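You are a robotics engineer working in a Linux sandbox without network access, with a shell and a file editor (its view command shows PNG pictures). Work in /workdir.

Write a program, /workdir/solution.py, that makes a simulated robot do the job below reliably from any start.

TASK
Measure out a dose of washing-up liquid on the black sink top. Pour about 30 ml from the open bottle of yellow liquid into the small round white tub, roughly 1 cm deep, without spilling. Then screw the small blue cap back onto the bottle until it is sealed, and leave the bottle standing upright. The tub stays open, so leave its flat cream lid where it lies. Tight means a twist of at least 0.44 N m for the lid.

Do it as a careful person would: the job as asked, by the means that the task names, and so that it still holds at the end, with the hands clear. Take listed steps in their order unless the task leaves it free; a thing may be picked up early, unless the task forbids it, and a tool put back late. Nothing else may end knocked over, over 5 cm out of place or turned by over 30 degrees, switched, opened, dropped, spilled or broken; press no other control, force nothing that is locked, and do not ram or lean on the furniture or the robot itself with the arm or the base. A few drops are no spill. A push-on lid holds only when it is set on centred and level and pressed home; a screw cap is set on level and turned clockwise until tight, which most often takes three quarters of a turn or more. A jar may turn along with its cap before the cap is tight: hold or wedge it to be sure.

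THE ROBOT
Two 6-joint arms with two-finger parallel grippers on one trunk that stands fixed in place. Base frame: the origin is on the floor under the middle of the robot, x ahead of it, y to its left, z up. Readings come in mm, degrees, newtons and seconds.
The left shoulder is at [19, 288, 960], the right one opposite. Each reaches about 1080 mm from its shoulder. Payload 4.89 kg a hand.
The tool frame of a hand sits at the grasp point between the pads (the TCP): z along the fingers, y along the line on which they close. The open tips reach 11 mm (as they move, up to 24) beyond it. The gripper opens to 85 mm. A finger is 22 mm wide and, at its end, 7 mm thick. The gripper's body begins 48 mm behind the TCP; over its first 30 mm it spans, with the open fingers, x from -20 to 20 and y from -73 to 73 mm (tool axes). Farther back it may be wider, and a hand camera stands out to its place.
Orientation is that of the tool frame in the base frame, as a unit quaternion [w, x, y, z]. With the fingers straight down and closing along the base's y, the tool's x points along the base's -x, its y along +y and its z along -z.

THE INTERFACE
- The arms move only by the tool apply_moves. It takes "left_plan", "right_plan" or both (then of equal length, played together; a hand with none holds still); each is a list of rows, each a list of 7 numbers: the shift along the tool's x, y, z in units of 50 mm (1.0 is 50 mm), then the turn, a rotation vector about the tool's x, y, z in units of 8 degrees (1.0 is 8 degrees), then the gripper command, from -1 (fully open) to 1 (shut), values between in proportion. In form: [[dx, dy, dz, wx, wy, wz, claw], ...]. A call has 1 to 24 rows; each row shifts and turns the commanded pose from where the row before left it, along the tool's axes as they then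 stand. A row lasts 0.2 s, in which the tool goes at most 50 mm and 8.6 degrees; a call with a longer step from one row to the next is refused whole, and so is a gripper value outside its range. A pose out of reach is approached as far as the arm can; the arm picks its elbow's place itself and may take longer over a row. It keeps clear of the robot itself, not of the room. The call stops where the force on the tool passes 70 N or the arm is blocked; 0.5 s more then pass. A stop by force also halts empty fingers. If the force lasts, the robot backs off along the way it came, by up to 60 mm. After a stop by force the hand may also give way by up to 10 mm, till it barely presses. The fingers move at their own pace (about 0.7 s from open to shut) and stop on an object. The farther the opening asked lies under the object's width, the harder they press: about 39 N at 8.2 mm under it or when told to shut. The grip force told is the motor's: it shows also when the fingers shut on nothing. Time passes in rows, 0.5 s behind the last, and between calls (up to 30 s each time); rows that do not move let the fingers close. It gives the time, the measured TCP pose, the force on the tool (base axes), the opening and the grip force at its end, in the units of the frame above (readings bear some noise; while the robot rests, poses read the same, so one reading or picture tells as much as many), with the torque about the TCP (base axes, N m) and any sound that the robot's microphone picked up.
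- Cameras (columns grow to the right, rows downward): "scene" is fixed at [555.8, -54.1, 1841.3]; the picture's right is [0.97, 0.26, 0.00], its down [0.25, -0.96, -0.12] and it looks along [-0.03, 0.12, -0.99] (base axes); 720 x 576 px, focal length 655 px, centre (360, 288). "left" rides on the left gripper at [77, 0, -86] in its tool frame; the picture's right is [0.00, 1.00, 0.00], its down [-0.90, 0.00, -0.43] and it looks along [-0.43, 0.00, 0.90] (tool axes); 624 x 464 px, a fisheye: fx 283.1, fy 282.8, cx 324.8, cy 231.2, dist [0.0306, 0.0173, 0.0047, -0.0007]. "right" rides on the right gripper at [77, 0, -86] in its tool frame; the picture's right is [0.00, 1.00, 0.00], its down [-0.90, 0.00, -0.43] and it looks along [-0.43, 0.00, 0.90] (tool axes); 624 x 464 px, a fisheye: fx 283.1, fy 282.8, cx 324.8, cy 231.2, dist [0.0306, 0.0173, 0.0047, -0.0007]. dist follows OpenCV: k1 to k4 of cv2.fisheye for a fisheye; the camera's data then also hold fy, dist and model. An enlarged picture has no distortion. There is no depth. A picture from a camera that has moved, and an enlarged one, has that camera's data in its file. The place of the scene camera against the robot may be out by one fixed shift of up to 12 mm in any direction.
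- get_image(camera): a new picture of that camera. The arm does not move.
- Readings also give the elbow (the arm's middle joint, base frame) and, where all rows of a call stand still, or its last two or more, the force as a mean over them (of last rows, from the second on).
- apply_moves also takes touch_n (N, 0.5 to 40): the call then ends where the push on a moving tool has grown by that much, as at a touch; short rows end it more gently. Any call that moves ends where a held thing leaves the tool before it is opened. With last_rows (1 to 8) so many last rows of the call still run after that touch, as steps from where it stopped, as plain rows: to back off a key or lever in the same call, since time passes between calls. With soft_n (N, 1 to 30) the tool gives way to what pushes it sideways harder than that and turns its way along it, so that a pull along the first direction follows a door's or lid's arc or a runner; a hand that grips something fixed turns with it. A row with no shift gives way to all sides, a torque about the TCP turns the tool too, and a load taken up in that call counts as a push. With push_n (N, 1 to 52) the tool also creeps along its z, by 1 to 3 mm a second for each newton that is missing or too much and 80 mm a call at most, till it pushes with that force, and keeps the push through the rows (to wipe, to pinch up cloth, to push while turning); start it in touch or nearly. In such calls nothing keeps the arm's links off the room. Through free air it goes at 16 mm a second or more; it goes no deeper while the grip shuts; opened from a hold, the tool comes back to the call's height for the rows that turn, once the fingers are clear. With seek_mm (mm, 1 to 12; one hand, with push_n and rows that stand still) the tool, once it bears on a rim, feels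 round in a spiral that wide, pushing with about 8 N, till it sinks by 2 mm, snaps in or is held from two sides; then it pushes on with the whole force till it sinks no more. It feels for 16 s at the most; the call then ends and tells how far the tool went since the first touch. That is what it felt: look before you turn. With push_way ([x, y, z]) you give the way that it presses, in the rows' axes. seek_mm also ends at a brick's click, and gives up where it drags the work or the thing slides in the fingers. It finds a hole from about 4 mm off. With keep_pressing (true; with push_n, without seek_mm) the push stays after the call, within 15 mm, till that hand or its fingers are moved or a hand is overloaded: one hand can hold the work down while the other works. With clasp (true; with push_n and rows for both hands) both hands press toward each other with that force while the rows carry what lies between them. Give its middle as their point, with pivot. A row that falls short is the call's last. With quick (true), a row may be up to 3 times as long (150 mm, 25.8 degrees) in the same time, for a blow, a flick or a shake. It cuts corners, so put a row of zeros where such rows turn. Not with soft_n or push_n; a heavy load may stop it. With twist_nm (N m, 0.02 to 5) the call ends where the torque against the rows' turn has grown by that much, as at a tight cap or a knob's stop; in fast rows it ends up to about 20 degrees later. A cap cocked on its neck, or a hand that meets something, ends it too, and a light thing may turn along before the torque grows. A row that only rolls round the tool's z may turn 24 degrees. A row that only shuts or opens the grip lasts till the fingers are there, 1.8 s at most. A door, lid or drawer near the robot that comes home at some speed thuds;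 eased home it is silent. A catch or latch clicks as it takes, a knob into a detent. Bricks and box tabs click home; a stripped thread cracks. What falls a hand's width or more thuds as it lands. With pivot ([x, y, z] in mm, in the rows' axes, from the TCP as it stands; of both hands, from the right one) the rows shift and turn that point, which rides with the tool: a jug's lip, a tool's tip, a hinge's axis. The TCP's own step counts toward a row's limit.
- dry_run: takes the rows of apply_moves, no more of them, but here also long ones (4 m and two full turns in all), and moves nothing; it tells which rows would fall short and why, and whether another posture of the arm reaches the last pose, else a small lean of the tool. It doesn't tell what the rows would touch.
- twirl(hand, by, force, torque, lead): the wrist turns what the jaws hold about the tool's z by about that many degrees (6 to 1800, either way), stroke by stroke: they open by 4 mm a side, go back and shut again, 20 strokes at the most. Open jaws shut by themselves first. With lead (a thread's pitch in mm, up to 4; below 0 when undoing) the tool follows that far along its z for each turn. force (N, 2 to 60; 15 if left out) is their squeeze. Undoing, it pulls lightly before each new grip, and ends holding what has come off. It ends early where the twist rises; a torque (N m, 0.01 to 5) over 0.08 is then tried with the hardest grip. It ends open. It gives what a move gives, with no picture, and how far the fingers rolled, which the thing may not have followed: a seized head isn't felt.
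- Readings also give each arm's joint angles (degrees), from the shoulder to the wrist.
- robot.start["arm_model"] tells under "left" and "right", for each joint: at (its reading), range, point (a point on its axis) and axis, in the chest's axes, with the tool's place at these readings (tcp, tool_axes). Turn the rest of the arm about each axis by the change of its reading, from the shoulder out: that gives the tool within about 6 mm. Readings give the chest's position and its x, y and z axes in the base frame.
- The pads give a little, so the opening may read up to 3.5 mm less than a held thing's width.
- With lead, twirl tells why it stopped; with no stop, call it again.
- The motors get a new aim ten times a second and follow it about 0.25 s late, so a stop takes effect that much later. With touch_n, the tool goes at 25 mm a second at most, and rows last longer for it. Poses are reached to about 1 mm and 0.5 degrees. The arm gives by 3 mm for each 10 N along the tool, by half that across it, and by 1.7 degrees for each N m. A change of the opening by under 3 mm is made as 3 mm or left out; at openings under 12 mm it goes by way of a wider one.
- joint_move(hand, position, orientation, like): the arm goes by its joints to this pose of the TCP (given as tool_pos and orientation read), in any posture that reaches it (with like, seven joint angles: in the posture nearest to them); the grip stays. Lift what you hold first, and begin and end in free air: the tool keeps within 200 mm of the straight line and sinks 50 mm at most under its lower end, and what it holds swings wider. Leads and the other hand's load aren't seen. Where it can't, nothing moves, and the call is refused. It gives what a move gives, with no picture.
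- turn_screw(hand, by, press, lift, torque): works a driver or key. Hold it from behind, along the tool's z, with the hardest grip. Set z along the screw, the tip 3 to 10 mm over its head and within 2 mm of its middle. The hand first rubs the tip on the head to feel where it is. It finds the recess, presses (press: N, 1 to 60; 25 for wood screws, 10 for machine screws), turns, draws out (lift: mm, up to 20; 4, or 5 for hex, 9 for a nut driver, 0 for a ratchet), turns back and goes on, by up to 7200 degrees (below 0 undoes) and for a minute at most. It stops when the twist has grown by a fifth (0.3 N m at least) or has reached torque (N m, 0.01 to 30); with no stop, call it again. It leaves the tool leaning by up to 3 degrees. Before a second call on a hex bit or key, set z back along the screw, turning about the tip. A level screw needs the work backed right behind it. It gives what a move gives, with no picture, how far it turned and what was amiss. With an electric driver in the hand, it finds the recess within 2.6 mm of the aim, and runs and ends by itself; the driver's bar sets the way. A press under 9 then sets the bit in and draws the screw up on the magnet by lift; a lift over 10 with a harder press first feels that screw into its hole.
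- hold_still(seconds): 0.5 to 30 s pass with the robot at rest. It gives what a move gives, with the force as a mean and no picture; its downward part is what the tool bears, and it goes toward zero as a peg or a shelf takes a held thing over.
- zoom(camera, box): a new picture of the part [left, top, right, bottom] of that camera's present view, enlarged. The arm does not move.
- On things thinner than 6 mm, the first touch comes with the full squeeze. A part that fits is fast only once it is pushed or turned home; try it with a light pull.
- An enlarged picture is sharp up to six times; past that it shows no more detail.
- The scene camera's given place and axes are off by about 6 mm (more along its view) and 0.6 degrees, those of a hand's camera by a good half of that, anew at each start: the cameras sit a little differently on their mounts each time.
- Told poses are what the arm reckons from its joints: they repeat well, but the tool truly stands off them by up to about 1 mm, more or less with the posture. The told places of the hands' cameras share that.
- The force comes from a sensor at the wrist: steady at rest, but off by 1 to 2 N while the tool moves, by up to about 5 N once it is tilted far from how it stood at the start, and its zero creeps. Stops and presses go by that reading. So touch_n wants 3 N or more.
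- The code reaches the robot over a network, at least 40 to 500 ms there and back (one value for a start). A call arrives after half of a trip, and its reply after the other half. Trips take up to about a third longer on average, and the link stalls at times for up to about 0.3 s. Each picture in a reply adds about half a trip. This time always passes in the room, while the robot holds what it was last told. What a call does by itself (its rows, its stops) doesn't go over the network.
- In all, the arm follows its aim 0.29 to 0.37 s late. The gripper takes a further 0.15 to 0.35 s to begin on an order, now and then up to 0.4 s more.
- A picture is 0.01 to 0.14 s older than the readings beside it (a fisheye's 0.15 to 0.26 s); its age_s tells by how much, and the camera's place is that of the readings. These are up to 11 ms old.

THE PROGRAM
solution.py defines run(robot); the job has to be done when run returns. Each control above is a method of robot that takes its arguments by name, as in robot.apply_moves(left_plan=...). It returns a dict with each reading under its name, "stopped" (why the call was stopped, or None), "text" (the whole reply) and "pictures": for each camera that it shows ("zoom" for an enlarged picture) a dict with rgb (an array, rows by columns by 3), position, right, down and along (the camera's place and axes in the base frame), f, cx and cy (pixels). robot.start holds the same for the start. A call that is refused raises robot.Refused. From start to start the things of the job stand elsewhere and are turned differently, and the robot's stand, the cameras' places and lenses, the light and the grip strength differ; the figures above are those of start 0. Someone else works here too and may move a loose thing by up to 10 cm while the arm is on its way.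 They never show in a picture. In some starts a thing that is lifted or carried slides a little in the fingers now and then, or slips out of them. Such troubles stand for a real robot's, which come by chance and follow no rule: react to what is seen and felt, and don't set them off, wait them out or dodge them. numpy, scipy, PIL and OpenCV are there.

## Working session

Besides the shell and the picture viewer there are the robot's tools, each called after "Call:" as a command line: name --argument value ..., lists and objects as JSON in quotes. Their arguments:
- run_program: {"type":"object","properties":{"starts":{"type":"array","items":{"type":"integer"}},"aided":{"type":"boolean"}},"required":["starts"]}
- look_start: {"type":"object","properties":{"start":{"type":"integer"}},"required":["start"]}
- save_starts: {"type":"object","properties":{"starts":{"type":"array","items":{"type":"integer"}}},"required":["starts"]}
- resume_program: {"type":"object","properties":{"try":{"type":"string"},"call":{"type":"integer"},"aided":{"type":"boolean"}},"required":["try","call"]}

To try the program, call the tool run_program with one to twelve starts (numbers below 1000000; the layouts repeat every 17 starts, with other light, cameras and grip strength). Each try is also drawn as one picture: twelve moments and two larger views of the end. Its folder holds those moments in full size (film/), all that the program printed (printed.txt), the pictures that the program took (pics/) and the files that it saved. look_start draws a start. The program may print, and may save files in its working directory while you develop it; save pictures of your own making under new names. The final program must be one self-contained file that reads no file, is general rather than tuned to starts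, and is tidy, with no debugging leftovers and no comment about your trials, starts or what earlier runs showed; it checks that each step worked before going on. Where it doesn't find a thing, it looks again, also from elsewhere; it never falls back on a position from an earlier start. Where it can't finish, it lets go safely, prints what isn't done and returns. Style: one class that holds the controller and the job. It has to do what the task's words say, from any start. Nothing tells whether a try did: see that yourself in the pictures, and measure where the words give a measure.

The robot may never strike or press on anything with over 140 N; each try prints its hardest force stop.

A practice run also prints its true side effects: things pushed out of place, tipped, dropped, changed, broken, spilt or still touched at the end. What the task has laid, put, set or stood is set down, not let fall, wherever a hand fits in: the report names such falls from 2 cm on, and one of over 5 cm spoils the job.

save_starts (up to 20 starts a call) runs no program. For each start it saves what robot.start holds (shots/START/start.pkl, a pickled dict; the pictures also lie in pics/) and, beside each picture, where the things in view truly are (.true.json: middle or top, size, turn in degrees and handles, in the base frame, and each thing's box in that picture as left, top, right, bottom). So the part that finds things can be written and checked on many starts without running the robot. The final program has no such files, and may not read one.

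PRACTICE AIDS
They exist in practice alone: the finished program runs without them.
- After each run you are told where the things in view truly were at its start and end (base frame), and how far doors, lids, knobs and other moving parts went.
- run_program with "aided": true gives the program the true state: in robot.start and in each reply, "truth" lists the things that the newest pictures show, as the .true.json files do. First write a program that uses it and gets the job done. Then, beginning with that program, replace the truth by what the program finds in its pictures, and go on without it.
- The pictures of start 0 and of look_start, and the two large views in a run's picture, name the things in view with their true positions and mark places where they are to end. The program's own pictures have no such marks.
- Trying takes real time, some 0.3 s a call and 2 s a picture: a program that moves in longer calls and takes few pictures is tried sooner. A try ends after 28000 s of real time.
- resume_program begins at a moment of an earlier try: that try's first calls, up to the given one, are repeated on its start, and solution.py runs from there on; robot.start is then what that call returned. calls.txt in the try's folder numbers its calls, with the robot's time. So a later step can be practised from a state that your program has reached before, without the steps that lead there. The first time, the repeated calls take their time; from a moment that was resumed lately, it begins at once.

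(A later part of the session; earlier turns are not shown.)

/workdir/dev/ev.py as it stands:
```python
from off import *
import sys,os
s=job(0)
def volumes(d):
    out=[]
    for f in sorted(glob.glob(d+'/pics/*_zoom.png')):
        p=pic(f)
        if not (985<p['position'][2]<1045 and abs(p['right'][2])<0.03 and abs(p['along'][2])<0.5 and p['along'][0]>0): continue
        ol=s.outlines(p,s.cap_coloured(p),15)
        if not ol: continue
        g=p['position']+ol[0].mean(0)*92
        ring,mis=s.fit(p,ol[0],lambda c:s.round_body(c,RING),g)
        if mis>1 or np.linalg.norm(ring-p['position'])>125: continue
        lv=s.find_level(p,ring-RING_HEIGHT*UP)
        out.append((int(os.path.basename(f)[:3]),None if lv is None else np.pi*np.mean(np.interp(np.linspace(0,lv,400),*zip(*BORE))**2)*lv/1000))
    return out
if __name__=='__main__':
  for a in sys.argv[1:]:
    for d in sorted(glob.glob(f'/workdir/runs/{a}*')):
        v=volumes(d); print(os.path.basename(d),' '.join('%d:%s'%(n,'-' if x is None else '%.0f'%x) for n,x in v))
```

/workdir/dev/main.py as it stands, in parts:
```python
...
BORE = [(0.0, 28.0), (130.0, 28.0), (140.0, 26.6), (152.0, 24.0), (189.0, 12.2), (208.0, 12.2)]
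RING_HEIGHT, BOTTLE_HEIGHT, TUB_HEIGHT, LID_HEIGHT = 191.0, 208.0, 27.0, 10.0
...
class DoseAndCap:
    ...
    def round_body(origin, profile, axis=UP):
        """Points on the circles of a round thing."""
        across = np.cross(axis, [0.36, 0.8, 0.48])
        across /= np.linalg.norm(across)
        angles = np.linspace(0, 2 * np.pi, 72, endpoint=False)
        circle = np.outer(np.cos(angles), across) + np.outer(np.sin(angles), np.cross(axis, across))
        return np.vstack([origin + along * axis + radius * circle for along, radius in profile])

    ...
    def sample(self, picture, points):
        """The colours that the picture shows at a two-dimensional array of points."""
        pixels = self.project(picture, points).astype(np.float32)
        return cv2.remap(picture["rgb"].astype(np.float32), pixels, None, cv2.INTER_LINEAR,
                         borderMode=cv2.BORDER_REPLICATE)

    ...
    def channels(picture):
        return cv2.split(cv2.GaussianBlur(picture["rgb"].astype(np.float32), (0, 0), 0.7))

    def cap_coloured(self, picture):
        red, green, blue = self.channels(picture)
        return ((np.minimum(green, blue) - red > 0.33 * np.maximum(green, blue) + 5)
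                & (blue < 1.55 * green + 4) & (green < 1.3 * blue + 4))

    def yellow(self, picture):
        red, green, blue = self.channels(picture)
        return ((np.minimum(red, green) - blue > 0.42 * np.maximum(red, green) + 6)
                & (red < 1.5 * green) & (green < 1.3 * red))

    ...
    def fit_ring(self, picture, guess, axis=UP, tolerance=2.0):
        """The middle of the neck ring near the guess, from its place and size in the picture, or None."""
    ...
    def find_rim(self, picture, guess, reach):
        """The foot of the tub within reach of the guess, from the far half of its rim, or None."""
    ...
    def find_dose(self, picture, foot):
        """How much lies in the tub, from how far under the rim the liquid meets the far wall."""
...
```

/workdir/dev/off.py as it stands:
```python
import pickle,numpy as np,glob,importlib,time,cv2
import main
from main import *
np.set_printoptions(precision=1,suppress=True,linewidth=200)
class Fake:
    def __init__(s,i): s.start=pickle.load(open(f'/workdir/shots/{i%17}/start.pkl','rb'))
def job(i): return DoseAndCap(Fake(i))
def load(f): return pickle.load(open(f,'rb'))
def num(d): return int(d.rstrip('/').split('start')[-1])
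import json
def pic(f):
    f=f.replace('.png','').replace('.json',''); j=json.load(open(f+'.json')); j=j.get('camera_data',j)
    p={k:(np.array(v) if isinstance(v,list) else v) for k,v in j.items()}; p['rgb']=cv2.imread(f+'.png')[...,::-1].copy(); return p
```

```bash
cd /workdir/runs; cat 034_start116/printed.txt; cat 034_start116/calls.txt | sed -n 1,110p | cut -c1-160
```

```text
Poured about 44 ml into the tub.
The dose is in the tub, and the closed bottle stands upright.
survey('bottle', 'tub') V316.5 hd0 regrip#27 w-6.0 w-6.0 w11.7 w18.8 w25.9 w25.9 w25.2 w25.9 w43.7 regrip#96 cap([571.2 169.9 838. ],[0. 0. 1.]) seatTrue h15.1 screwTrue h12.2 h12.3
real 983
1 1.8 s apply_moves
2 2.0 s dry_run
3 4.9 s apply_moves
4 5.1 s get_image
5 8.7 s apply_moves
6 12.5 s joint_move
7 12.7 s dry_run
8 16.0 s apply_moves
9 16.2 s zoom
10 18.2 s apply_moves
11 18.4 s zoom
12 20.9 s apply_moves
13 21.0 s zoom
14 22.5 s apply_moves
15 25.1 s apply_moves
16 25.3 s zoom
17 25.6 s zoom
18 26.0 s dry_run
19 27.5 s apply_moves
20 27.7 s zoom
21 30.5 s apply_moves
22 30.7 s zoom
23 33.4 s apply_moves
24 33.6 s zoom
25 35.4 s apply_moves
26 38.2 s apply_moves
27 38.4 s zoom
28 40.0 s apply_moves
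29 40.2 s zoom
30 41.6 s apply_moves
31 41.9 s zoom
32 46.3 s apply_moves
33 46.5 s zoom
34 46.8 s get_image
35 49.6 s apply_moves
36 56.3 s hold_still
37 58.4 s apply_moves
38 62.1 s hold_still
39 62.3 s zoom
40 62.6 s get_image
41 65.4 s apply_moves
42 72.1 s hold_still
43 74.2 s apply_moves
44 77.9 s hold_still
45 78.1 s zoom
46 78.5 s get_image
47 81.3 s apply_moves
48 87.9 s hold_still
49 90.2 s apply_moves
50 93.8 s hold_still
51 94.1 s zoom
52 94.4 s get_image
53 97.4 s apply_moves
54 101.2 s hold_still
55 103.5 s apply_moves
56 107.2 s hold_still
57 107.4 s zoom
58 107.7 s get_image
59 110.7 s apply_moves
60 111.9 s hold_still
61 114.2 s apply_moves
62 117.9 s hold_still
63 118.1 s zoom
64 118.4 s get_image
65 121.4 s apply_moves
66 122.6 s hold_still
67 124.9 s apply_moves
68 128.6 s hold_still
69 128.8 s zoom
70 129.1 s get_image
71 132.1 s apply_moves
72 133.3 s hold_still
73 135.6 s apply_moves
74 139.3 s hold_still
75 139.5 s zoom
76 139.8 s get_image
77 142.8 s apply_moves
78 144.1 s hold_still
79 146.3 s apply_moves
80 150.0 s hold_still
81 150.2 s zoom
82 150.6 s get_image
83 154.6 s apply_moves
84 154.8 s dry_run
85 156.1 s apply_moves
86 156.3 s zoom
87 158.6 s apply_moves
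88 158.8 s zoom
89 161.0 s apply_moves
90 161.2 s zoom
91 163.8 s apply_moves
92 165.6 s apply_moves
93 165.8 s zoom
94 167.3 s apply_moves
95 169.2 s apply_moves
96 169.4 s zoom
97 169.8 s dry_run
98 174.1 s apply_moves
99 174.3 s zoom
100 174.6 s dry_run
101 178.9 s apply_moves
102 179.1 s zoom
103 179.5 s dry_run
104 183.8 s apply_moves
105 184.0 s zoom
106 184.7 s dry_run
107 185.3 s dry_run
108 185.5 s dry_run
109 185.8 s dry_run
110 186.0 s dry_run
```

```bash
cd /workdir/runs/034_start116; ls; ls pics | grep png | tr '\n' ' '; cd /workdir/dev; python - <<'E'
import cv2,numpy as np
ims=[cv2.imread(f'/workdir/runs/034_start116/pics/{n:03d}_right.png') for n in (52,58,64,70,76,82)]
print([None if i is None else i.shape for i in ims])
E
python ev.py 034
```

```text
calls.txt
ck_dosed.pkl
ck_neck.pkl
ck_taken.pkl
film
film.png
pics
printed.txt
solution.py
000_left.png 000_right.png 000_scene.png 004_left.png 011_zoom.png 014_zoom.png 016_zoom.png 020_zoom.png 021_zoom.png 024_zoom.png 027_zoom.png 029_zoom.png 033_zoom.png 035_zoom.png 037_zoom.png 040_zoom.png 041_right.png 048_zoom.png 049_right.png 056_zoom.png 057_right.png 064_zoom.png 065_right.png 072_zoom.png 073_right.png 079_zoom.png 080_right.png 087_zoom.png 088_right.png 094_zoom.png 095_right.png 101_zoom.png 102_right.png 107_zoom.png 110_zoom.png 112_zoom.png 115_zoom.png 119_zoom.png 122_zoom.png 126_zoom.png 129_zoom.png 140_zoom.png 152_zoom.png 161_zoom.png 166_zoom.png [None, None, None, None, None, None]
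034_start114 15:301 19:300 23:300 26:301 74:276 76:277 78:276 82:268 85:268
034_start116 16:318 20:317 24:318 27:328 29:319 33:316 35:317 37:316 107:268 110:270 112:271 115:267 119:268
034_start117 16:329 19:328 24:329 27:328 59:319 62:319 94:298 96:299 103:294
034_start119 15:378 19:379 23:379 26:380 28:381 32:379 34:379 36:380 39:380 87:341 89:341 93:341 96:341
034_start120 15:390 19:390 23:390 26:390 28:390 61:365 64:363 68:361 71:364 73:364 77:362 79:361 81:364 84:364 87:363 91:362
034_start121 16:307 20:307 24:310 27:310 30:307 33:310 35:310 39:307 41:307 43:- 46:310 50:307 52:310 54:310 58:307 61:311 63:310 67:307
034_start122 15:334 19:335 23:335 25:335 28:335 30:334 71:304 73:305 75:305 79:304 82:305
034_start123 16:376 20:376 24:376 27:376 29:376 32:375 65:346 67:348 69:348 73:347 77:348
034_start124 16:357 20:357 24:360 27:360 30:357 33:357 35:357 76:326 78:327 80:327 84:326 88:325
034_start125 15:343 19:343 23:344 26:344 28:344 69:316 71:316 75:315 78:315[ WARN:0@0.010] global loadsave.cpp:275 findDecoder imread_('/workdir/runs/034_start116/pics/052_right.png'): can't open/read file: check file path/integrity
[ WARN:0@0.010] global loadsave.cpp:275 findDecoder imread_('/workdir/runs/034_start116/pics/058_right.png'): can't open/read file: check file path/integrity
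[ WARN:0@0.010] global loadsave.cpp:275 findDecoder imread_('/workdir/runs/034_start116/pics/064_right.png'): can't open/read file: check file path/integrity
[ WARN:0@0.010] global loadsave.cpp:275 findDecoder imread_('/workdir/runs/034_start116/pics/070_right.png'): can't open/read file: check file path/integrity
[ WARN:0@0.010] global loadsave.cpp:275 findDecoder imread_('/workdir/runs/034_start116/pics/076_right.png'): can't open/read file: check file path/integrity
[ WARN:0@0.010] global loadsave.cpp:275 findDecoder imread_('/workdir/runs/034_start116/pics/082_right.png'): can't open/read file: check file path/integrity
```

```bash
cd /workdir/dev; python - <<'E'
import cv2,numpy as np
ims=[cv2.imread(f'/workdir/runs/034_start116/pics/{n:03d}_right.png') for n in (57,73,80,88,95,102)]
cv2.imwrite('/tmp/a.png',np.vstack([np.hstack(ims[:3]),np.hstack(ims[3:])]))
E
```

```text
(no output)
```

View /tmp/a.png

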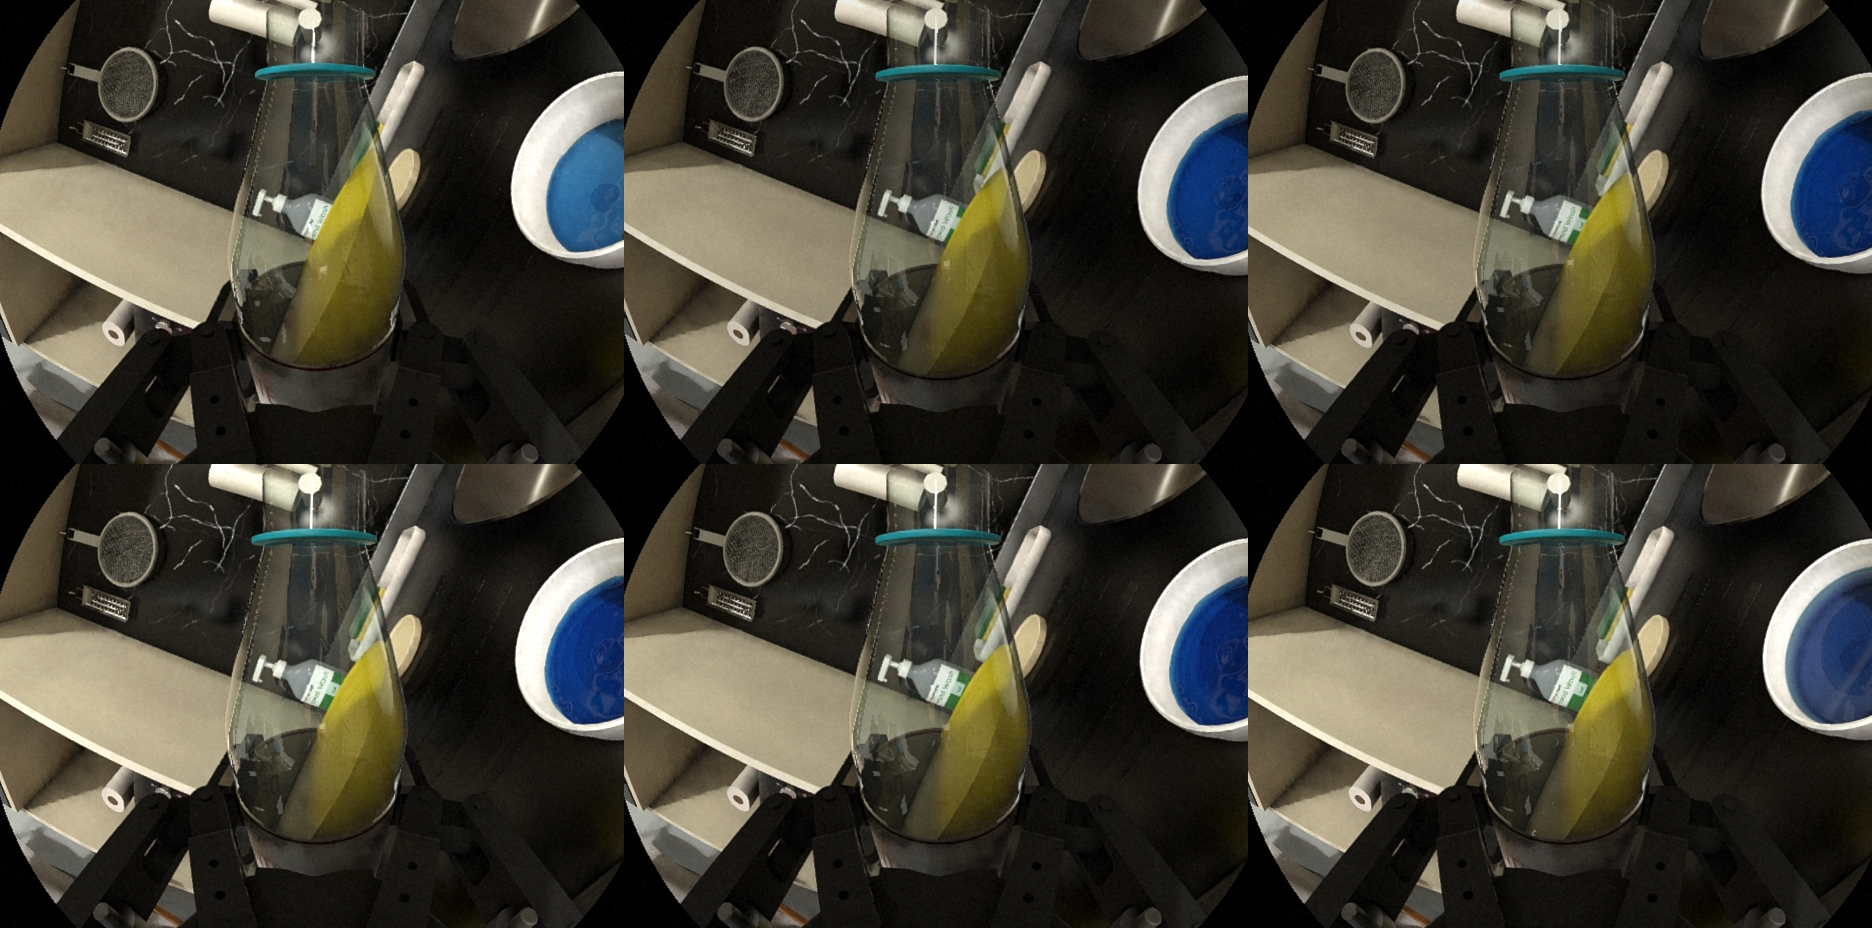

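```bash
cd /workdir/dev; cat off.py; cat ds.py | head -40; cat > t35.py <<'E'
from ds import *
import sys,os
s=job(0)
def frame(p):
    return np.array([-0.9*p['down']-0.43*p['along'],p['right'],0.9*p['along']-0.43*p['down']]).T
def content(axis,surface):
    "volume under a surface that lies so far over the ring"
    hs=np.arange(0.5,BOTTLE_HEIGHT); r=np.interp(hs,*zip(*BORE))
    sine=max(np.hypot(*axis[:2]),1e-3)
    d=np.clip((surface-(hs-RING_HEIGHT)*axis[2])/sine/r,-1,1)
    return (r**2*(np.arccos(-d)+d*np.sqrt(1-d**2))).sum()/1000
def level(p,ring,axis,lo=120,hi=186):
    hs=np.arange(lo,hi,1.0); prof=list(zip(hs-RING_HEIGHT,np.interp(hs,*zip(*BORE))))
    pts=s.round_body(ring,prof,axis); mid=ring+np.outer((pts-ring)@axis,axis)
    out=(pts-mid)/np.linalg.norm(pts-mid,axis=1,keepdims=True); ray=pts-p['position']; ray/=np.linalg.norm(ray,axis=1,keepdims=True)
    pts=pts[(out*ray).sum(1)>0.45]
    wet=s.sample(dict(p,rgb=s.yellow(p)),pts[None])[0]
    z=pts[:,2]-ring[2]; o=np.argsort(z); c=np.cumsum(wet[o]-0.5); k=np.argmax(c)
    near=np.abs(z-z[o][k])<5
    agree=np.mean((wet>0.5)[near]==(z<=z[o][k])[near])
    return z[o][k],k,agree
if __name__=='__main__':
  for a in sys.argv[1:]:
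   for d in sorted(glob.glob(f'/workdir/runs/{a}*')):
    if not os.path.exists(d+'/ck_dosed.pkl'): continue
    n,D,e=load(d+'/ck_dosed.pkl'); tub=D['places']['tub']; row=[]; V0=None
    for f in sorted(glob.glob(d+'/pics/*_right.png'))[1:]:
        p=pic(f); R=frame(p); p['position']=p['position']+R@D['camera_error']['right']
        zf=sorted(g for g in glob.glob(d+'/pics/*_zoom.png') if g<f)[-1]; z=pic(zf); z['position']=z['position']+R@D['camera_error']['right']
        ring=s.fit_ring(z,p['position']+R@np.array([5,0,82.]),R[:,0])
        if ring is None: row.append('noring'); continue
        foot=s.find_rim(p,tub,32)
        zz,k,ag=level(p,ring,R[:,0]); V=content(R[:,0],zz)
        if V0 is None: V0=V; row.append('V0=%.0f'%V)
        row.append('%s/%.1f(%.2f)'%('-' if foot is None else '%.1f'%s.find_dose(p,foot),V0-V,ag))
    print(d[-12:],' '.join(row))
E
python t35.py 028 030 031 034; python ev.py 028 030 031 | cut -c1-200
```

```text
import pickle,numpy as np,glob,importlib,time,cv2
import main
from main import *
np.set_printoptions(precision=1,suppress=True,linewidth=200)
class Fake:
    def __init__(s,i): s.start=pickle.load(open(f'/workdir/shots/{i%17}/start.pkl','rb'))
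def job(i): return DoseAndCap(Fake(i))
def load(f): return pickle.load(open(f,'rb'))
def num(d): return int(d.rstrip('/').split('start')[-1])
import json
def pic(f):
    f=f.replace('.png','').replace('.json',''); j=json.load(open(f+'.json')); j=j.get('camera_data',j)
    p={k:(np.array(v) if isinstance(v,list) else v) for k,v in j.items()}; p['rgb']=cv2.imread(f+'.png')[...,::-1].copy(); return p
from off import *
import os
def truth(i):
    P={}
    for f in glob.glob(f'/workdir/shots/{i}/pics/*.true.json'):
        j=json.load(open(f)); L=j if isinstance(j,list) else j.get('things',j)
        for t in L:
            n=t['name']
            if n=='lid' and t['size'][0]<40:n='cap'
            P[n]=np.array(t.get('centre',[0,0,0]))
    return P
def layout(i):
    P={}
    for k in range(i%17,60,17):
        if os.path.exists(f'/workdir/shots/{k}'): P={**truth(k),**P}
    if 'cap' not in P: P['cap']=P['lid']+[-200,220,3] if 'lid' in P else np.array([570.,170,838])
    if 'lid' not in P: P['lid']=P['cap']-[-200,220,3]
    return P
def dataset():
    for i in sorted(int(x) for x in os.listdir('/workdir/shots')):
        P={**layout(i),**truth(i)}
        for cam in ('left','right'): yield f's{i}{cam[0]}',pic(f'/workdir/shots/{i}/pics/000_{cam}'),P
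    seen=set()
    for d in sorted(glob.glob('/workdir/runs/0[1-9]*')):
        i=num(d)
        for f in sorted(glob.glob(d+'/pics/00[1-9]_left.png')):
            p=pic(f); key=(i,tuple((p['position']/50).round()))
            if key in seen: continue
            seen.add(key); yield f'r{os.path.basename(d)}_{os.path.basename(f)[:3]}',p,layout(i)
if __name__=='__main__':
    for i in (0,34,1,35,2,36): P=truth(i); print(i,{k:P[k][:2] for k in ('food tub','detergent bottle') if k in P})
    for i in range(17):
        P=layout(i); o=P['cap']-[94,-9,0]; print(i,*[(P[k]-o)[:2].round() for k in ('food tub','detergent bottle') if k in P],end='; ')
    print(len(list(dataset())))
028_start102 V0=388 -8.2/0.0(0.93) 13.1/15.1(0.97) 18.8/21.1(0.98) 29.5/30.1(0.98)
028_start103 V0=397 -7.5/0.0(0.98) 8.9/188.6(0.97) 19.5/187.7(0.97) 30.2/32.3(0.97)
030_start104 V0=283 -6.0/0.0(0.94) -6.0/5.7(0.95) 7.5/11.4(0.93) 9.6/17.6(0.95) 18.8/26.3(0.96) 28.8/31.7(0.93)
030_start105 V0=392 -7.5/0.0(0.92) 4.6/184.6(0.97) 12.4/184.9(0.97) 26.6/30.6(0.92) 30.9/34.6(0.93)
030_start106 V0=332 -4.6/0.0(0.87) -6.0/7.0(0.86) 13.1/14.2(0.84) 16.7/20.3(0.86) 28.8/29.0(0.91)
030_start107 V0=362 -5.3/0.0(0.96) -1.1/9.4(0.98) 13.8/18.8(0.98) 25.2/26.7(0.96) 32.3/33.4(0.94)
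030_start108 V0=391 -8.9/0.0(0.97) 8.9/12.5(0.95) 21.7/25.1(0.97) 31.6/33.0(0.98)
031_start109 V0=398 -9.6/0.0(0.98) 6.7/15.5(0.90) 18.1/25.6(0.93) 33.7/39.4(0.95)
031_start110 V0=301 -6.7/0.0(0.97) -4.6/12.8(0.97) 12.4/15.9(0.98) 19.5/22.9(0.97) 25.2/28.3(0.98) 34.4/36.9(0.98)
031_start111 V0=292 -6.0/0.0(0.95) -4.6/5.4(0.91) 10.3/13.7(0.89) 16.7/19.5(0.88) 25.2/30.5(0.89) 37.3/39.8(0.84)
031_start112 V0=393 -8.2/0.0(0.87) 8.2/11.1(0.89) 27.3/29.6(0.91) 31.6/33.2(0.93)
031_start113 V0=355 -7.5/0.0(0.96) -6.0/6.0(0.96) 10.3/14.1(0.99) 15.3/19.9(0.98) 23.1/26.0(0.98) 31.6/35.6(0.97)
031_start114 V0=294 -6.7/0.0(0.96) -5.3/1.9(0.95) -1.1/8.4(0.95) 10.3/14.8(0.91) 19.5/26.0(0.90) 29.5/30.0(0.87)
031_start115 V0=376 -7.5/0.0(0.92) 9.6/11.9(0.94) 16.0/18.5(0.95) 23.8/25.6(0.95) 28.8/30.1(0.97)
031_start118 V0=297 -4.6/0.0(0.97) -5.3/5.2(0.94) 5.3/10.6(0.94) 14.6/15.3(0.97) 20.2/22.4(0.96) 28.8/29.9(0.97)
034_start114 V0=295 -5.3/0.0(0.96) -3.9/4.5(0.96) 3.9/9.6(0.92) 13.8/18.0(0.91) 23.8/23.5(0.91) 28.8/31.6(0.87)
034_start116 V0=319 -6.0/0.0(0.96) -6.0/7.3(0.95) 11.7/14.7(0.94) 18.8/19.7(0.95) 25.9/30.1(0.93) 25.9/35.5(0.93) 25.2/40.1(0.93) 25.9/45.4(0.93) 43.7/48.5(0.93)
034_start117 V0=315 -6.0/0.0(0.84) -5.3/10.5(0.85) -6.0/53.4(0.71) 17.4/30.8(0.78) 23.8/65.5(0.68) 32.3/49.0(0.79)
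034_start119 V0=381 -6.7/0.0(0.97) 3.2/10.8(0.97) 13.8/18.9(0.97) 23.8/26.9(0.98) 23.8/33.7(0.98) 35.1/40.5(0.97)
034_start120 V0=392 -6.0/0.0(0.95) 9.6/12.5(0.96) 18.8/22.0(0.97) 26.6/27.6(0.97)
034_start122 V0=331 -7.5/0.0(0.93) -7.5/7.0(0.89) 8.9/15.1(0.88) 18.8/22.0(0.90) 26.6/31.6(0.91)
034_start123 V0=377 -6.7/0.0(0.90) 11.0/13.4(0.92) 18.1/19.7(0.94) 28.8/30.0(0.97)
034_start124 V0=356 -7.5/0.0(0.94) -6.7/8.4(0.96) 10.3/14.7(0.95) 22.4/24.4(0.91) 30.9/33.1(0.92)
034_start125 V0=346 -6.0/0.0(0.98) 0.4/10.4(0.99) 14.6/19.1(0.99) 23.1/24.8(0.97) 28.8/30.5(0.98)
028_start101 19:318 23:317 27:318 29:317 54:304 56:304 62:304
028_start102 15:386 19:387 23:386 26:387 28:387 61:359 63:359 67:358 70:357
028_start103 26:396 30:396 34:397 36:397 39:396 72:364 74:365 76:364 80:364 84:364
030_start104 15:288 19:286 23:286 26:286 28:286 76:- 79:252 81:254 85:252 88:252
030_start105 22:392 26:392 30:392 33:392 35:392 37:392 77:360 80:360 82:360 86:360 89:360
030_start106 16:332 20:333 24:333 26:335 29:335 31:333 72:304 74:305 76:305 80:304 83:304
030_start107 16:361 20:361 24:361 27:361 68:330 70:331 73:331 76:332 80:330
030_start108 16:390 20:390 24:390 26:390 29:390 61:358 64:358 68:359 71:359
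030_start118 
031_start109 15:396 19:396 23:396 26:397 58:359 61:359 64:359 68:359
031_start110 15:300 19:300 23:300 26:315 28:304 32:300 34:300 36:299 39:299 87:265 90:268 92:268 96:265 99:265
031_start111 16:297 20:297 24:297 27:297 29:297 32:297 81:259 83:259 87:260 90:260
031_start112 15:393 19:393 23:393 26:393 28:392 60:359 63:361 65:361 69:360 72:360
031_start113 17:355 21:355 25:355 28:356 30:355 79:323 81:323 83:323 87:323 90:323
031_start114 15:302 19:300 23:300 26:302 74:- 77:- 79:280 82:269 86:268 88:- 90:270 94:268 96:269 98:268 102:267 105:268
031_start115 16:376 20:376 32:376 35:376 37:376 39:376 80:347 82:347 86:346 89:346
031_start118 16:298 20:299 24:298 26:297 29:296 77:265 80:267 82:267 86:264 89:265
```

```bash
cd /workdir/dev; python - <<'E'
import cv2,numpy as np,glob
from off import *
s=job(0)
T=[]
for d,idx in (('034_start117',(1,3,4,6)),('028_start103',(1,2)),('030_start105',(2,)),('031_start111',(5,))):
    fs=sorted(glob.glob(f'/workdir/runs/{d}/pics/*_right.png'))
    for i in idx:
        p=pic(fs[i]); im=p['rgb'][...,::-1][30:400,200:450].copy(); m=(s.yellow(p)[30:400,200:450]*255).astype(np.uint8)
        T.append(np.vstack([im,cv2.cvtColor(m,cv2.COLOR_GRAY2BGR)]))
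cv2.imwrite('/tmp/a.png',np.hstack(T))
E
```

```text
(no output)
```

View /tmp/a.png

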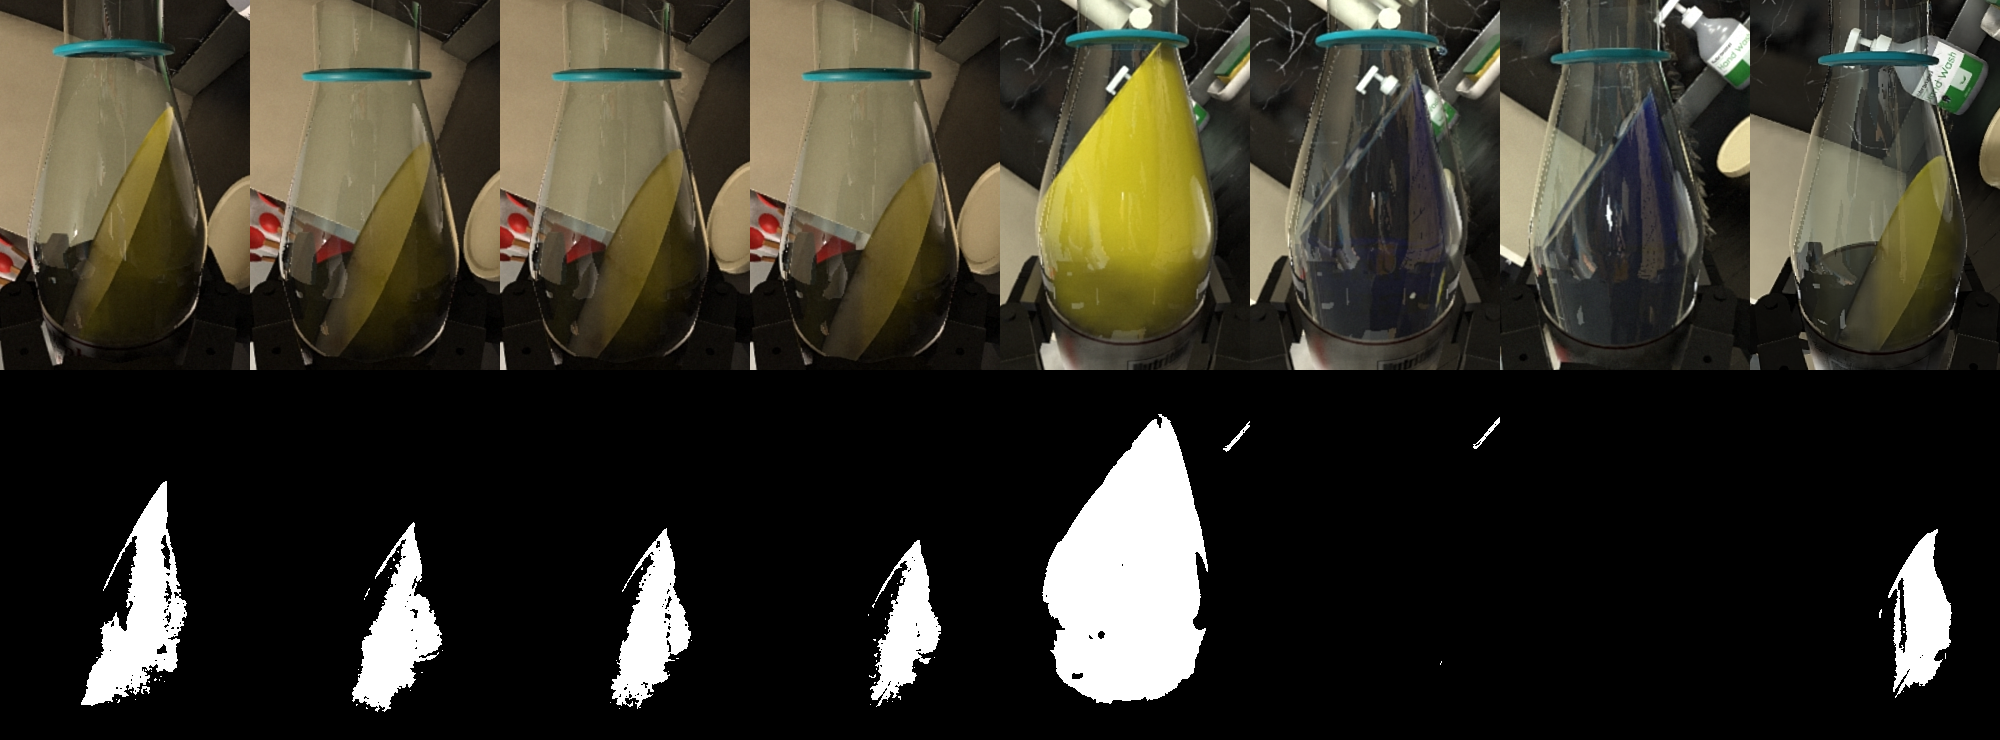

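```bash
cd /workdir/dev; cat > t36.py <<'E'
from ds import *
from t35 import frame,content
import sys,os
s=job(0)
def level(p,ring,axis,lo=110,hi=186,w=2.0):
    hs=np.arange(lo,hi,0.25); prof=list(zip(hs-RING_HEIGHT,np.interp(hs,*zip(*BORE))))
    wall=s.round_body(ring,prof,axis); out=wall-ring-np.outer((wall-ring)@axis,axis); sight=wall-p['position']
    far=wall[(out*sight).sum(1)>0.45*np.linalg.norm(out,axis=1)*np.linalg.norm(sight,axis=1)]
    far=far[np.argsort(far[:,2])]
    r,g,b=s.sample(p,far[None])[0].T
    y=np.clip((np.minimum(r,g)-b)/(np.maximum(r,g)+15),0,0.5)
    z=far[:,2]-ring[2]; L=np.arange(z[0]+8,z[-1]-3,0.1); c=np.r_[0,np.cumsum(y)]
    i0,i1,i2=(np.searchsorted(z,L+o) for o in (-w,0,w))
    step=(c[i1]-c[i0])/(i1-i0)-(c[i2]-c[i1])/(i2-i1)
    k=np.argmax(step); sec=step[np.abs(L-L[k])>3].max()
    return L[k],step[k],sec,(c[i1]-c[i0])[k]/(i1-i0)[k]
if __name__=='__main__':
  for a in sys.argv[1:]:
   for d in sorted(glob.glob(f'/workdir/runs/{a}*')):
    if not os.path.exists(d+'/ck_dosed.pkl'): continue
    n,D,e=load(d+'/ck_dosed.pkl'); tub=D['places']['tub']; row=[]; V0=None
    for f in sorted(glob.glob(d+'/pics/*_right.png'))[1:]:
        p=pic(f); R=frame(p); p['position']=p['position']+R@D['camera_error']['right']
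        zf=sorted(g for g in glob.glob(d+'/pics/*_zoom.png') if g<f)[-1]; z=pic(zf); z['position']=z['position']+R@D['camera_error']['right']
        ring=s.fit_ring(z,p['position']+R@np.array([5,0,82.]),R[:,0])
        if ring is None: row.append('noring'); continue
        zz,st,sec,lo=level(p,ring,R[:,0]); V=content(R[:,0],zz)
        if V0 is None: V0=V; row.append('V0=%.0f'%V)
        row.append('%.1f(%d %d %d)'%(V0-V,st*100,sec*100,lo*100))
    print(d[-12:],' '.join(row))
E
python t36.py 028 030 031 034
```

```text
028_start102 V0=389 0.0(39 1 45) 15.3(38 4 45) 21.4(37 3 44) 29.7(34 3 42)
028_start103 V0=398 0.0(36 1 46) 150.8(1 1 3) 32.3(3 1 6) 32.0(33 0 44)
030_start104 V0=287 0.0(27 5 44) 8.1(27 5 45) 12.3(28 5 44) 18.4(31 5 45) 26.2(31 6 44) 33.6(31 6 43)
030_start105 V0=393 0.0(29 2 42) 18.5(3 2 6) 28.2(6 3 8) 30.0(29 2 42) 34.0(29 1 41)
030_start106 V0=334 0.0(31 2 40) 6.8(29 3 39) 12.8(30 4 39) 20.0(31 2 41) 30.0(32 4 42)
030_start107 V0=363 0.0(33 3 43) 9.6(32 2 44) 18.7(34 1 45) 27.5(33 2 46) 33.5(34 1 44)
030_start108 V0=392 0.0(32 0 45) 12.2(32 1 44) 24.9(32 0 45) 32.8(31 0 46)
031_start109 V0=399 0.0(35 1 44) 14.2(30 2 43) 24.1(30 1 42) 38.5(29 1 42)
031_start110 V0=302 0.0(30 3 45) 13.7(29 1 46) 15.4(30 1 46) 22.2(29 2 46) 27.3(30 2 46) 36.5(30 1 47)
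031_start111 V0=294 0.0(30 2 43) 6.4(30 3 43) 13.7(30 3 43) 20.6(30 3 43) 29.7(30 2 42) 38.7(28 2 41)
031_start112 V0=395 0.0(35 1 43) 11.2(34 1 42) 29.5(33 1 43) 33.1(33 1 43)
031_start113 V0=356 0.0(29 2 42) 6.8(29 3 44) 14.1(31 2 45) 20.4(29 2 44) 26.4(30 3 45) 35.1(29 3 44)
031_start114 V0=296 0.0(27 3 45) 2.3(26 3 44) 8.7(27 2 45) 14.4(26 3 44) 24.3(25 3 43) 29.5(25 3 43)
031_start115 V0=377 0.0(31 2 44) 12.5(28 1 42) 19.5(28 1 42) 26.0(29 2 44) 31.0(28 1 44)
031_start118 V0=298 0.0(37 3 44) 2.9(35 3 42) 8.6(34 3 42) 15.1(36 3 44) 22.0(36 3 44) 28.3(36 3 44)
034_start114 V0=296 0.0(27 4 45) 4.6(26 3 44) 10.4(26 3 44) 17.0(26 3 44) 22.7(26 3 44) 30.1(24 4 43)
034_start116 V0=320 0.0(34 3 45) 6.6(33 2 43) 13.1(33 2 44) 18.1(29 2 42) 30.3(26 5 43) 33.9(29 5 41) 38.8(30 5 42) 43.5(31 5 42) 46.6(30 6 42)
034_start117 V0=317 0.0(20 2 44) 10.5(20 1 44) 19.4(19 2 40) 30.3(18 1 40) 38.8(19 1 41) 47.5(19 1 40)
034_start119 V0=382 0.0(32 2 45) 10.8(31 2 46) 19.6(30 3 44) 27.8(30 2 45) 34.3(30 2 45) 40.5(30 2 45)
034_start120 V0=392 0.0(34 1 46) 11.7(32 1 45) 21.4(33 1 44) 27.7(33 1 43)
034_start122 V0=333 0.0(24 2 44) 6.2(23 1 43) 15.2(21 1 41) 21.7(21 1 41) 32.1(22 2 41)
034_start123 V0=378 0.0(31 2 44) 14.4(30 2 43) 19.7(29 1 42) 30.0(29 1 44)
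034_start124 V0=357 0.0(31 2 42) 8.9(31 2 43) 15.7(32 2 42) 24.5(31 2 43) 32.8(29 1 41)
034_start125 V0=347 0.0(37 1 45) 9.8(39 1 47) 18.9(38 1 46) 24.5(37 1 47) 30.5(38 1 47)
```

```bash
cd /workdir/dev; cat ../runs/034_start117/printed.txt; cat > t37.py <<'E'
from t36 import *
for d in ('/workdir/runs/034_start117','/workdir/runs/034_start116'):
  T=[]
  for f in sorted(glob.glob(d+'/pics/*_zoom.png'))[2:]:
    z=pic(f); R=frame(z)
    if not(z['along'][0]>0.3 and abs(z['along'][2])<0.6): continue
    ring=s.fit_ring(z,z['position']+R@np.array([5,0,82.]),R[:,0]) 
    if ring is None: print(f[-12:],None); continue
    zz,st,sec,lo=level(z,ring,R[:,0])
    print(f[-12:],'tilt %.0f'%np.degrees(np.arccos(R[2,0])),R.T@(ring-z['position']),'V %.0f %.2f'%(content(R[:,0],zz),st))
    if '117' in d and R[2,0]<0.9: T.append(cv2.resize(z['rgb'][...,::-1],(400,400)))
  if T: cv2.imwrite('/tmp/a.png',np.hstack(T[:5]))
E
python t37.py
```

```text
Poured about 32 ml into the tub.
The dose is in the tub, and the closed bottle stands upright.
survey('bottle', 'tub') V328.1 hd60 w-6.0 w-5.3 w- hd70 w-4.6 w17.4 w23.8 w32.3 regrip#83 survey('cap',) cap([570. 170.1 838. ],[0. 0. 1.]) seatTrue(seek) h15.1 screwTrue h12.3 h12.3
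real 1020
016_zoom.png tilt 4 [ 6.  -0.8 79. ] V 329 0.32
019_zoom.png tilt 4 [ 7.  -3.  80.3] V 330 0.29
020_zoom.png None
024_zoom.png tilt 4 [ 6.9 -2.9 79.6] V 330 0.27
027_zoom.png tilt 4 [ 7.  -3.1 80.4] V 327 0.23
059_zoom.png tilt 4 [ 6.4 -2.5 77.5] V 319 0.26
062_zoom.png tilt 4 [ 4.4 -2.4 77.3] V 320 0.29
094_zoom.png tilt 4 [ 0.1 -2.3 74.8] V 298 0.27
096_zoom.png tilt 4 [ 0.2 -2.  73.9] V 299 0.32
100_zoom.png tilt 4 [-0.3 -2.2 81.2] V 296 0.31
103_zoom.png tilt 4 [ 6.2 -1.9 79.9] V 293 0.33
143_zoom.png None
016_zoom.png tilt 4 [ 6.8  0.5 79.2] V 318 0.31
020_zoom.png tilt 4 [ 6.4 -3.2 80.8] V 318 0.30
021_zoom.png None
024_zoom.png tilt 4 [ 6.3 -3.2 80.4] V 318 0.30
027_zoom.png tilt 4 [-15.1  -1.6  80.4] V 327 0.23
029_zoom.png tilt 4 [-15.9  -4.8  92.6] V 320 0.31
033_zoom.png tilt 4 [ 8.8 -2.5 82. ] V 316 0.32
035_zoom.png tilt 4 [ 8.8 -2.4 81.4] V 318 0.34
037_zoom.png tilt 4 [ 8.8 -2.5 81.7] V 318 0.33
040_zoom.png tilt 67 [ 8.7 -2.9 80.7] V 318 0.37
048_zoom.png tilt 67 [ 8.8 -3.  81.3] V 311 0.36
056_zoom.png tilt 67 [ 8.8 -2.9 80.9] V 305 0.36
064_zoom.png tilt 67 [ 8.2 -3.  79.1] V 300 0.31
072_zoom.png tilt 67 [ 8.1 -3.1 77.5] V 288 0.29
079_zoom.png tilt 67 [ 7.9 -3.  76.9] V 284 0.32
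087_zoom.png tilt 67 [ 7.9 -3.  77. ] V 280 0.32
094_zoom.png tilt 67 [ 8.  -3.1 77.1] V 275 0.32
101_zoom.png tilt 67 [ 7.9 -3.1 77. ] V 271 0.33
107_zoom.png tilt 4 [ 8.  -2.7 78. ] V 291 0.03
110_zoom.png tilt 4 [ 7.9 -2.7 77.3] V 291 0.06
112_zoom.png tilt 4 [ 7.8 -2.7 77.2] V 291 0.06
115_zoom.png tilt 4 [ 7.7 -2.8 80.9] V 291 0.02
119_zoom.png tilt 4 [ 6.5 -2.6 79.2] V 291 0.02
140_zoom.png None
```

View /tmp/a.png

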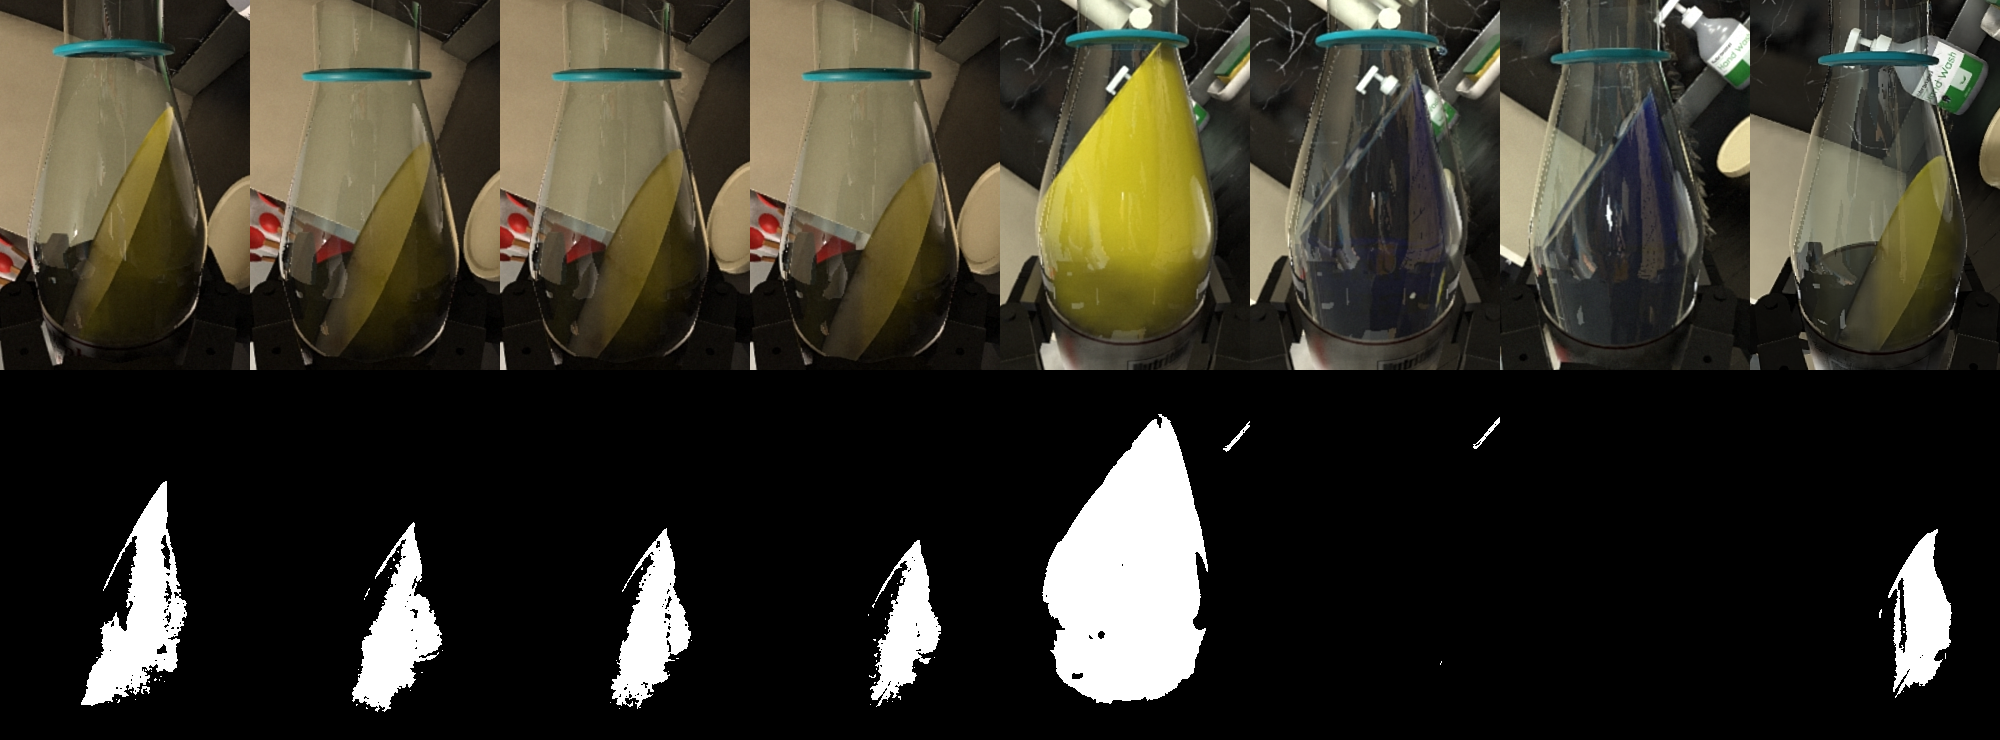

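```bash
cd /workdir/dev; sed -i "s/if not(z\['along'\]\[0\]>0.3 and abs(z\['along'\]\[2\])<0.6): continue/if abs(z['along'][2])>0.6: continue/; s#,'/workdir/runs/034_start116')#,)#" t37.py; sed -i 's/^    return np.array(\[-0.9\*p\(.*\)\]).T$/    return np.array([-0.9*p\1]).T\/np.array([0.99745,1,0.99745])/' t35.py; grep -n "0.9\*" t35.py; python t37.py
```

```text
5:    return np.array([-0.9*p['down']-0.43*p['along'],p['right'],0.9*p['along']-0.43*p['down']]).T/np.array([0.99745,1,0.99745])
016_zoom.png tilt 1 [ 6.  -0.8 79.3] V 329 0.32
019_zoom.png tilt 0 [ 7.  -3.  80.5] V 327 0.29
020_zoom.png None
024_zoom.png tilt nan [ 7.  -2.9 79.9] V 330 0.27
027_zoom.png tilt 0 [ 7.  -3.1 80.6] V 327 0.22
029_zoom.png tilt 66 [ 7.2 -4.5 86.1] V 316 0.23
038_zoom.png tilt 66 [ 7.7 -5.1 88.6] V 306 0.22
046_zoom.png tilt 66 [ 7.7 -5.2 89. ] V 298 0.21
059_zoom.png tilt 1 [ 6.4 -2.5 77.7] V 320 0.26
062_zoom.png tilt nan [ 4.4 -2.4 77.5] V 320 0.29
064_zoom.png tilt 66 [-0.2 -5.2 87.3] V 296 0.21
073_zoom.png tilt 66 [-0.3 -5.2 86.9] V 286 0.21
081_zoom.png tilt 66 [-0.2 -5.2 86.9] V 277 0.21
088_zoom.png tilt 66 [-0.3 -5.3 87.2] V 268 0.21
094_zoom.png tilt 0 [ 0.1 -2.3 75. ] V 298 0.27
096_zoom.png tilt 0 [ 0.2 -2.  74.1] V 300 0.32
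100_zoom.png tilt nan [-0.3 -2.2 81.5] V 296 0.30
103_zoom.png tilt nan [ 6.2 -1.9 80.2] V 296 0.33
143_zoom.png None/workdir/dev/t37.py:10: RuntimeWarning: invalid value encountered in arccos
  print(f[-12:],'tilt %.0f'%np.degrees(np.arccos(R[2,0])),R.T@(ring-z['position']),'V %.0f %.2f'%(content(R[:,0],zz),st))
```

View /tmp/a.png

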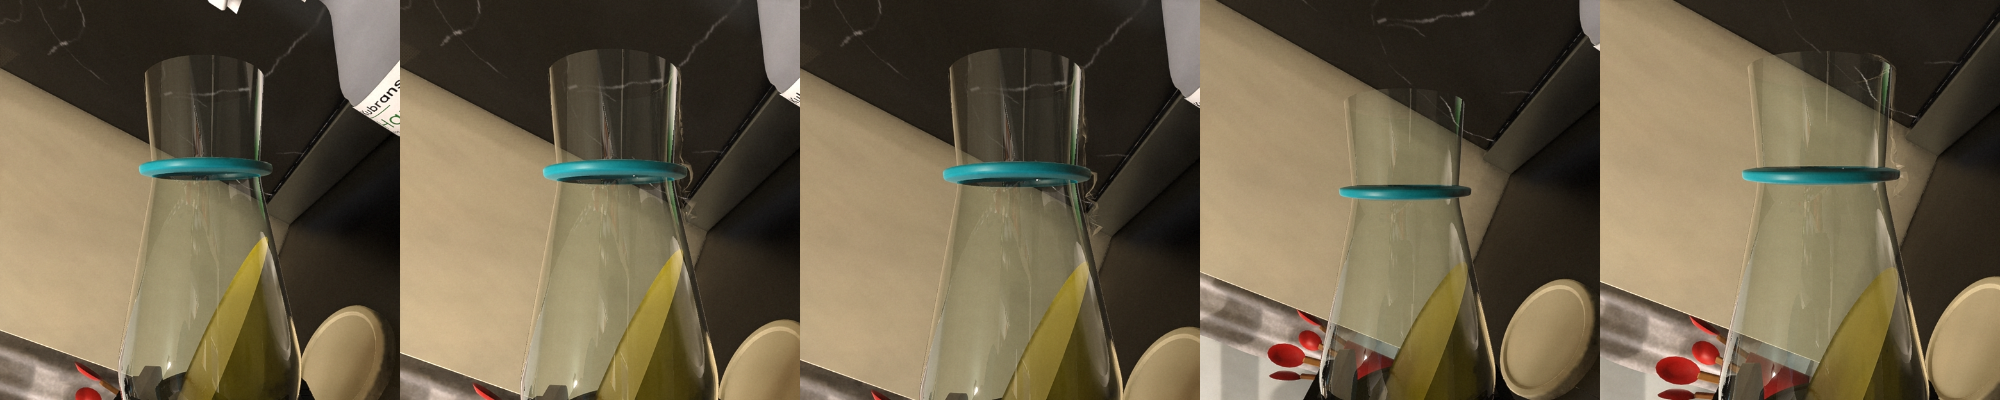

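```bash
cd /workdir/dev; python - <<'E'
from off import *
s=job(0); T=[]
for f in ('034_start117/pics/046_zoom','034_start117/pics/081_zoom','031_start114/pics/058_zoom'):
    try: p=pic('/workdir/runs/'+f)
    except Exception as e: print(e); continue
    m=s.cap_coloured(p); ys,xs=np.nonzero(m); y=int(np.median(ys)); x1=xs.max(); x0=xs.min()
    print(p['rgb'].shape,x0,x1,y)
    r,g,b=s.channels(p)
    yy=int(np.median(ys[xs>x1-10]))
    print([(int(r[yy,x]),int(g[yy,x]),int(b[yy,x])) for x in range(x1-20,x1+40,5)])
    im=p['rgb'][y-50:y+50,x0-30:x0+370][...,::-1]; mm=cv2.cvtColor(m[y-50:y+50,x0-30:x0+370].astype(np.uint8)*255,cv2.COLOR_GRAY2BGR)
    T.append(cv2.resize(np.vstack([im,mm]),(800,400)))
cv2.imwrite('/tmp/a.png',np.hstack(T))
E
```

```text
(624, 624, 3) 224 432 268
[(26, 66, 63), (53, 79, 72), (31, 72, 69), (24, 82, 82), (65, 104, 99), (76, 83, 71), (79, 82, 71), (49, 48, 41), (29, 26, 20), (46, 37, 25), (75, 64, 48), (27, 24, 17)]
(624, 624, 3) 223 428 273
[(14, 54, 53), (17, 53, 50), (17, 46, 44), (19, 41, 39), (20, 38, 35), (24, 36, 33), (25, 30, 25), (32, 32, 27), (35, 32, 26), (37, 34, 28), (49, 44, 35), (56, 50, 38)]
[Errno 2] No such file or directory: '/workdir/runs/031_start114/pics/058_zoom.json'
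```

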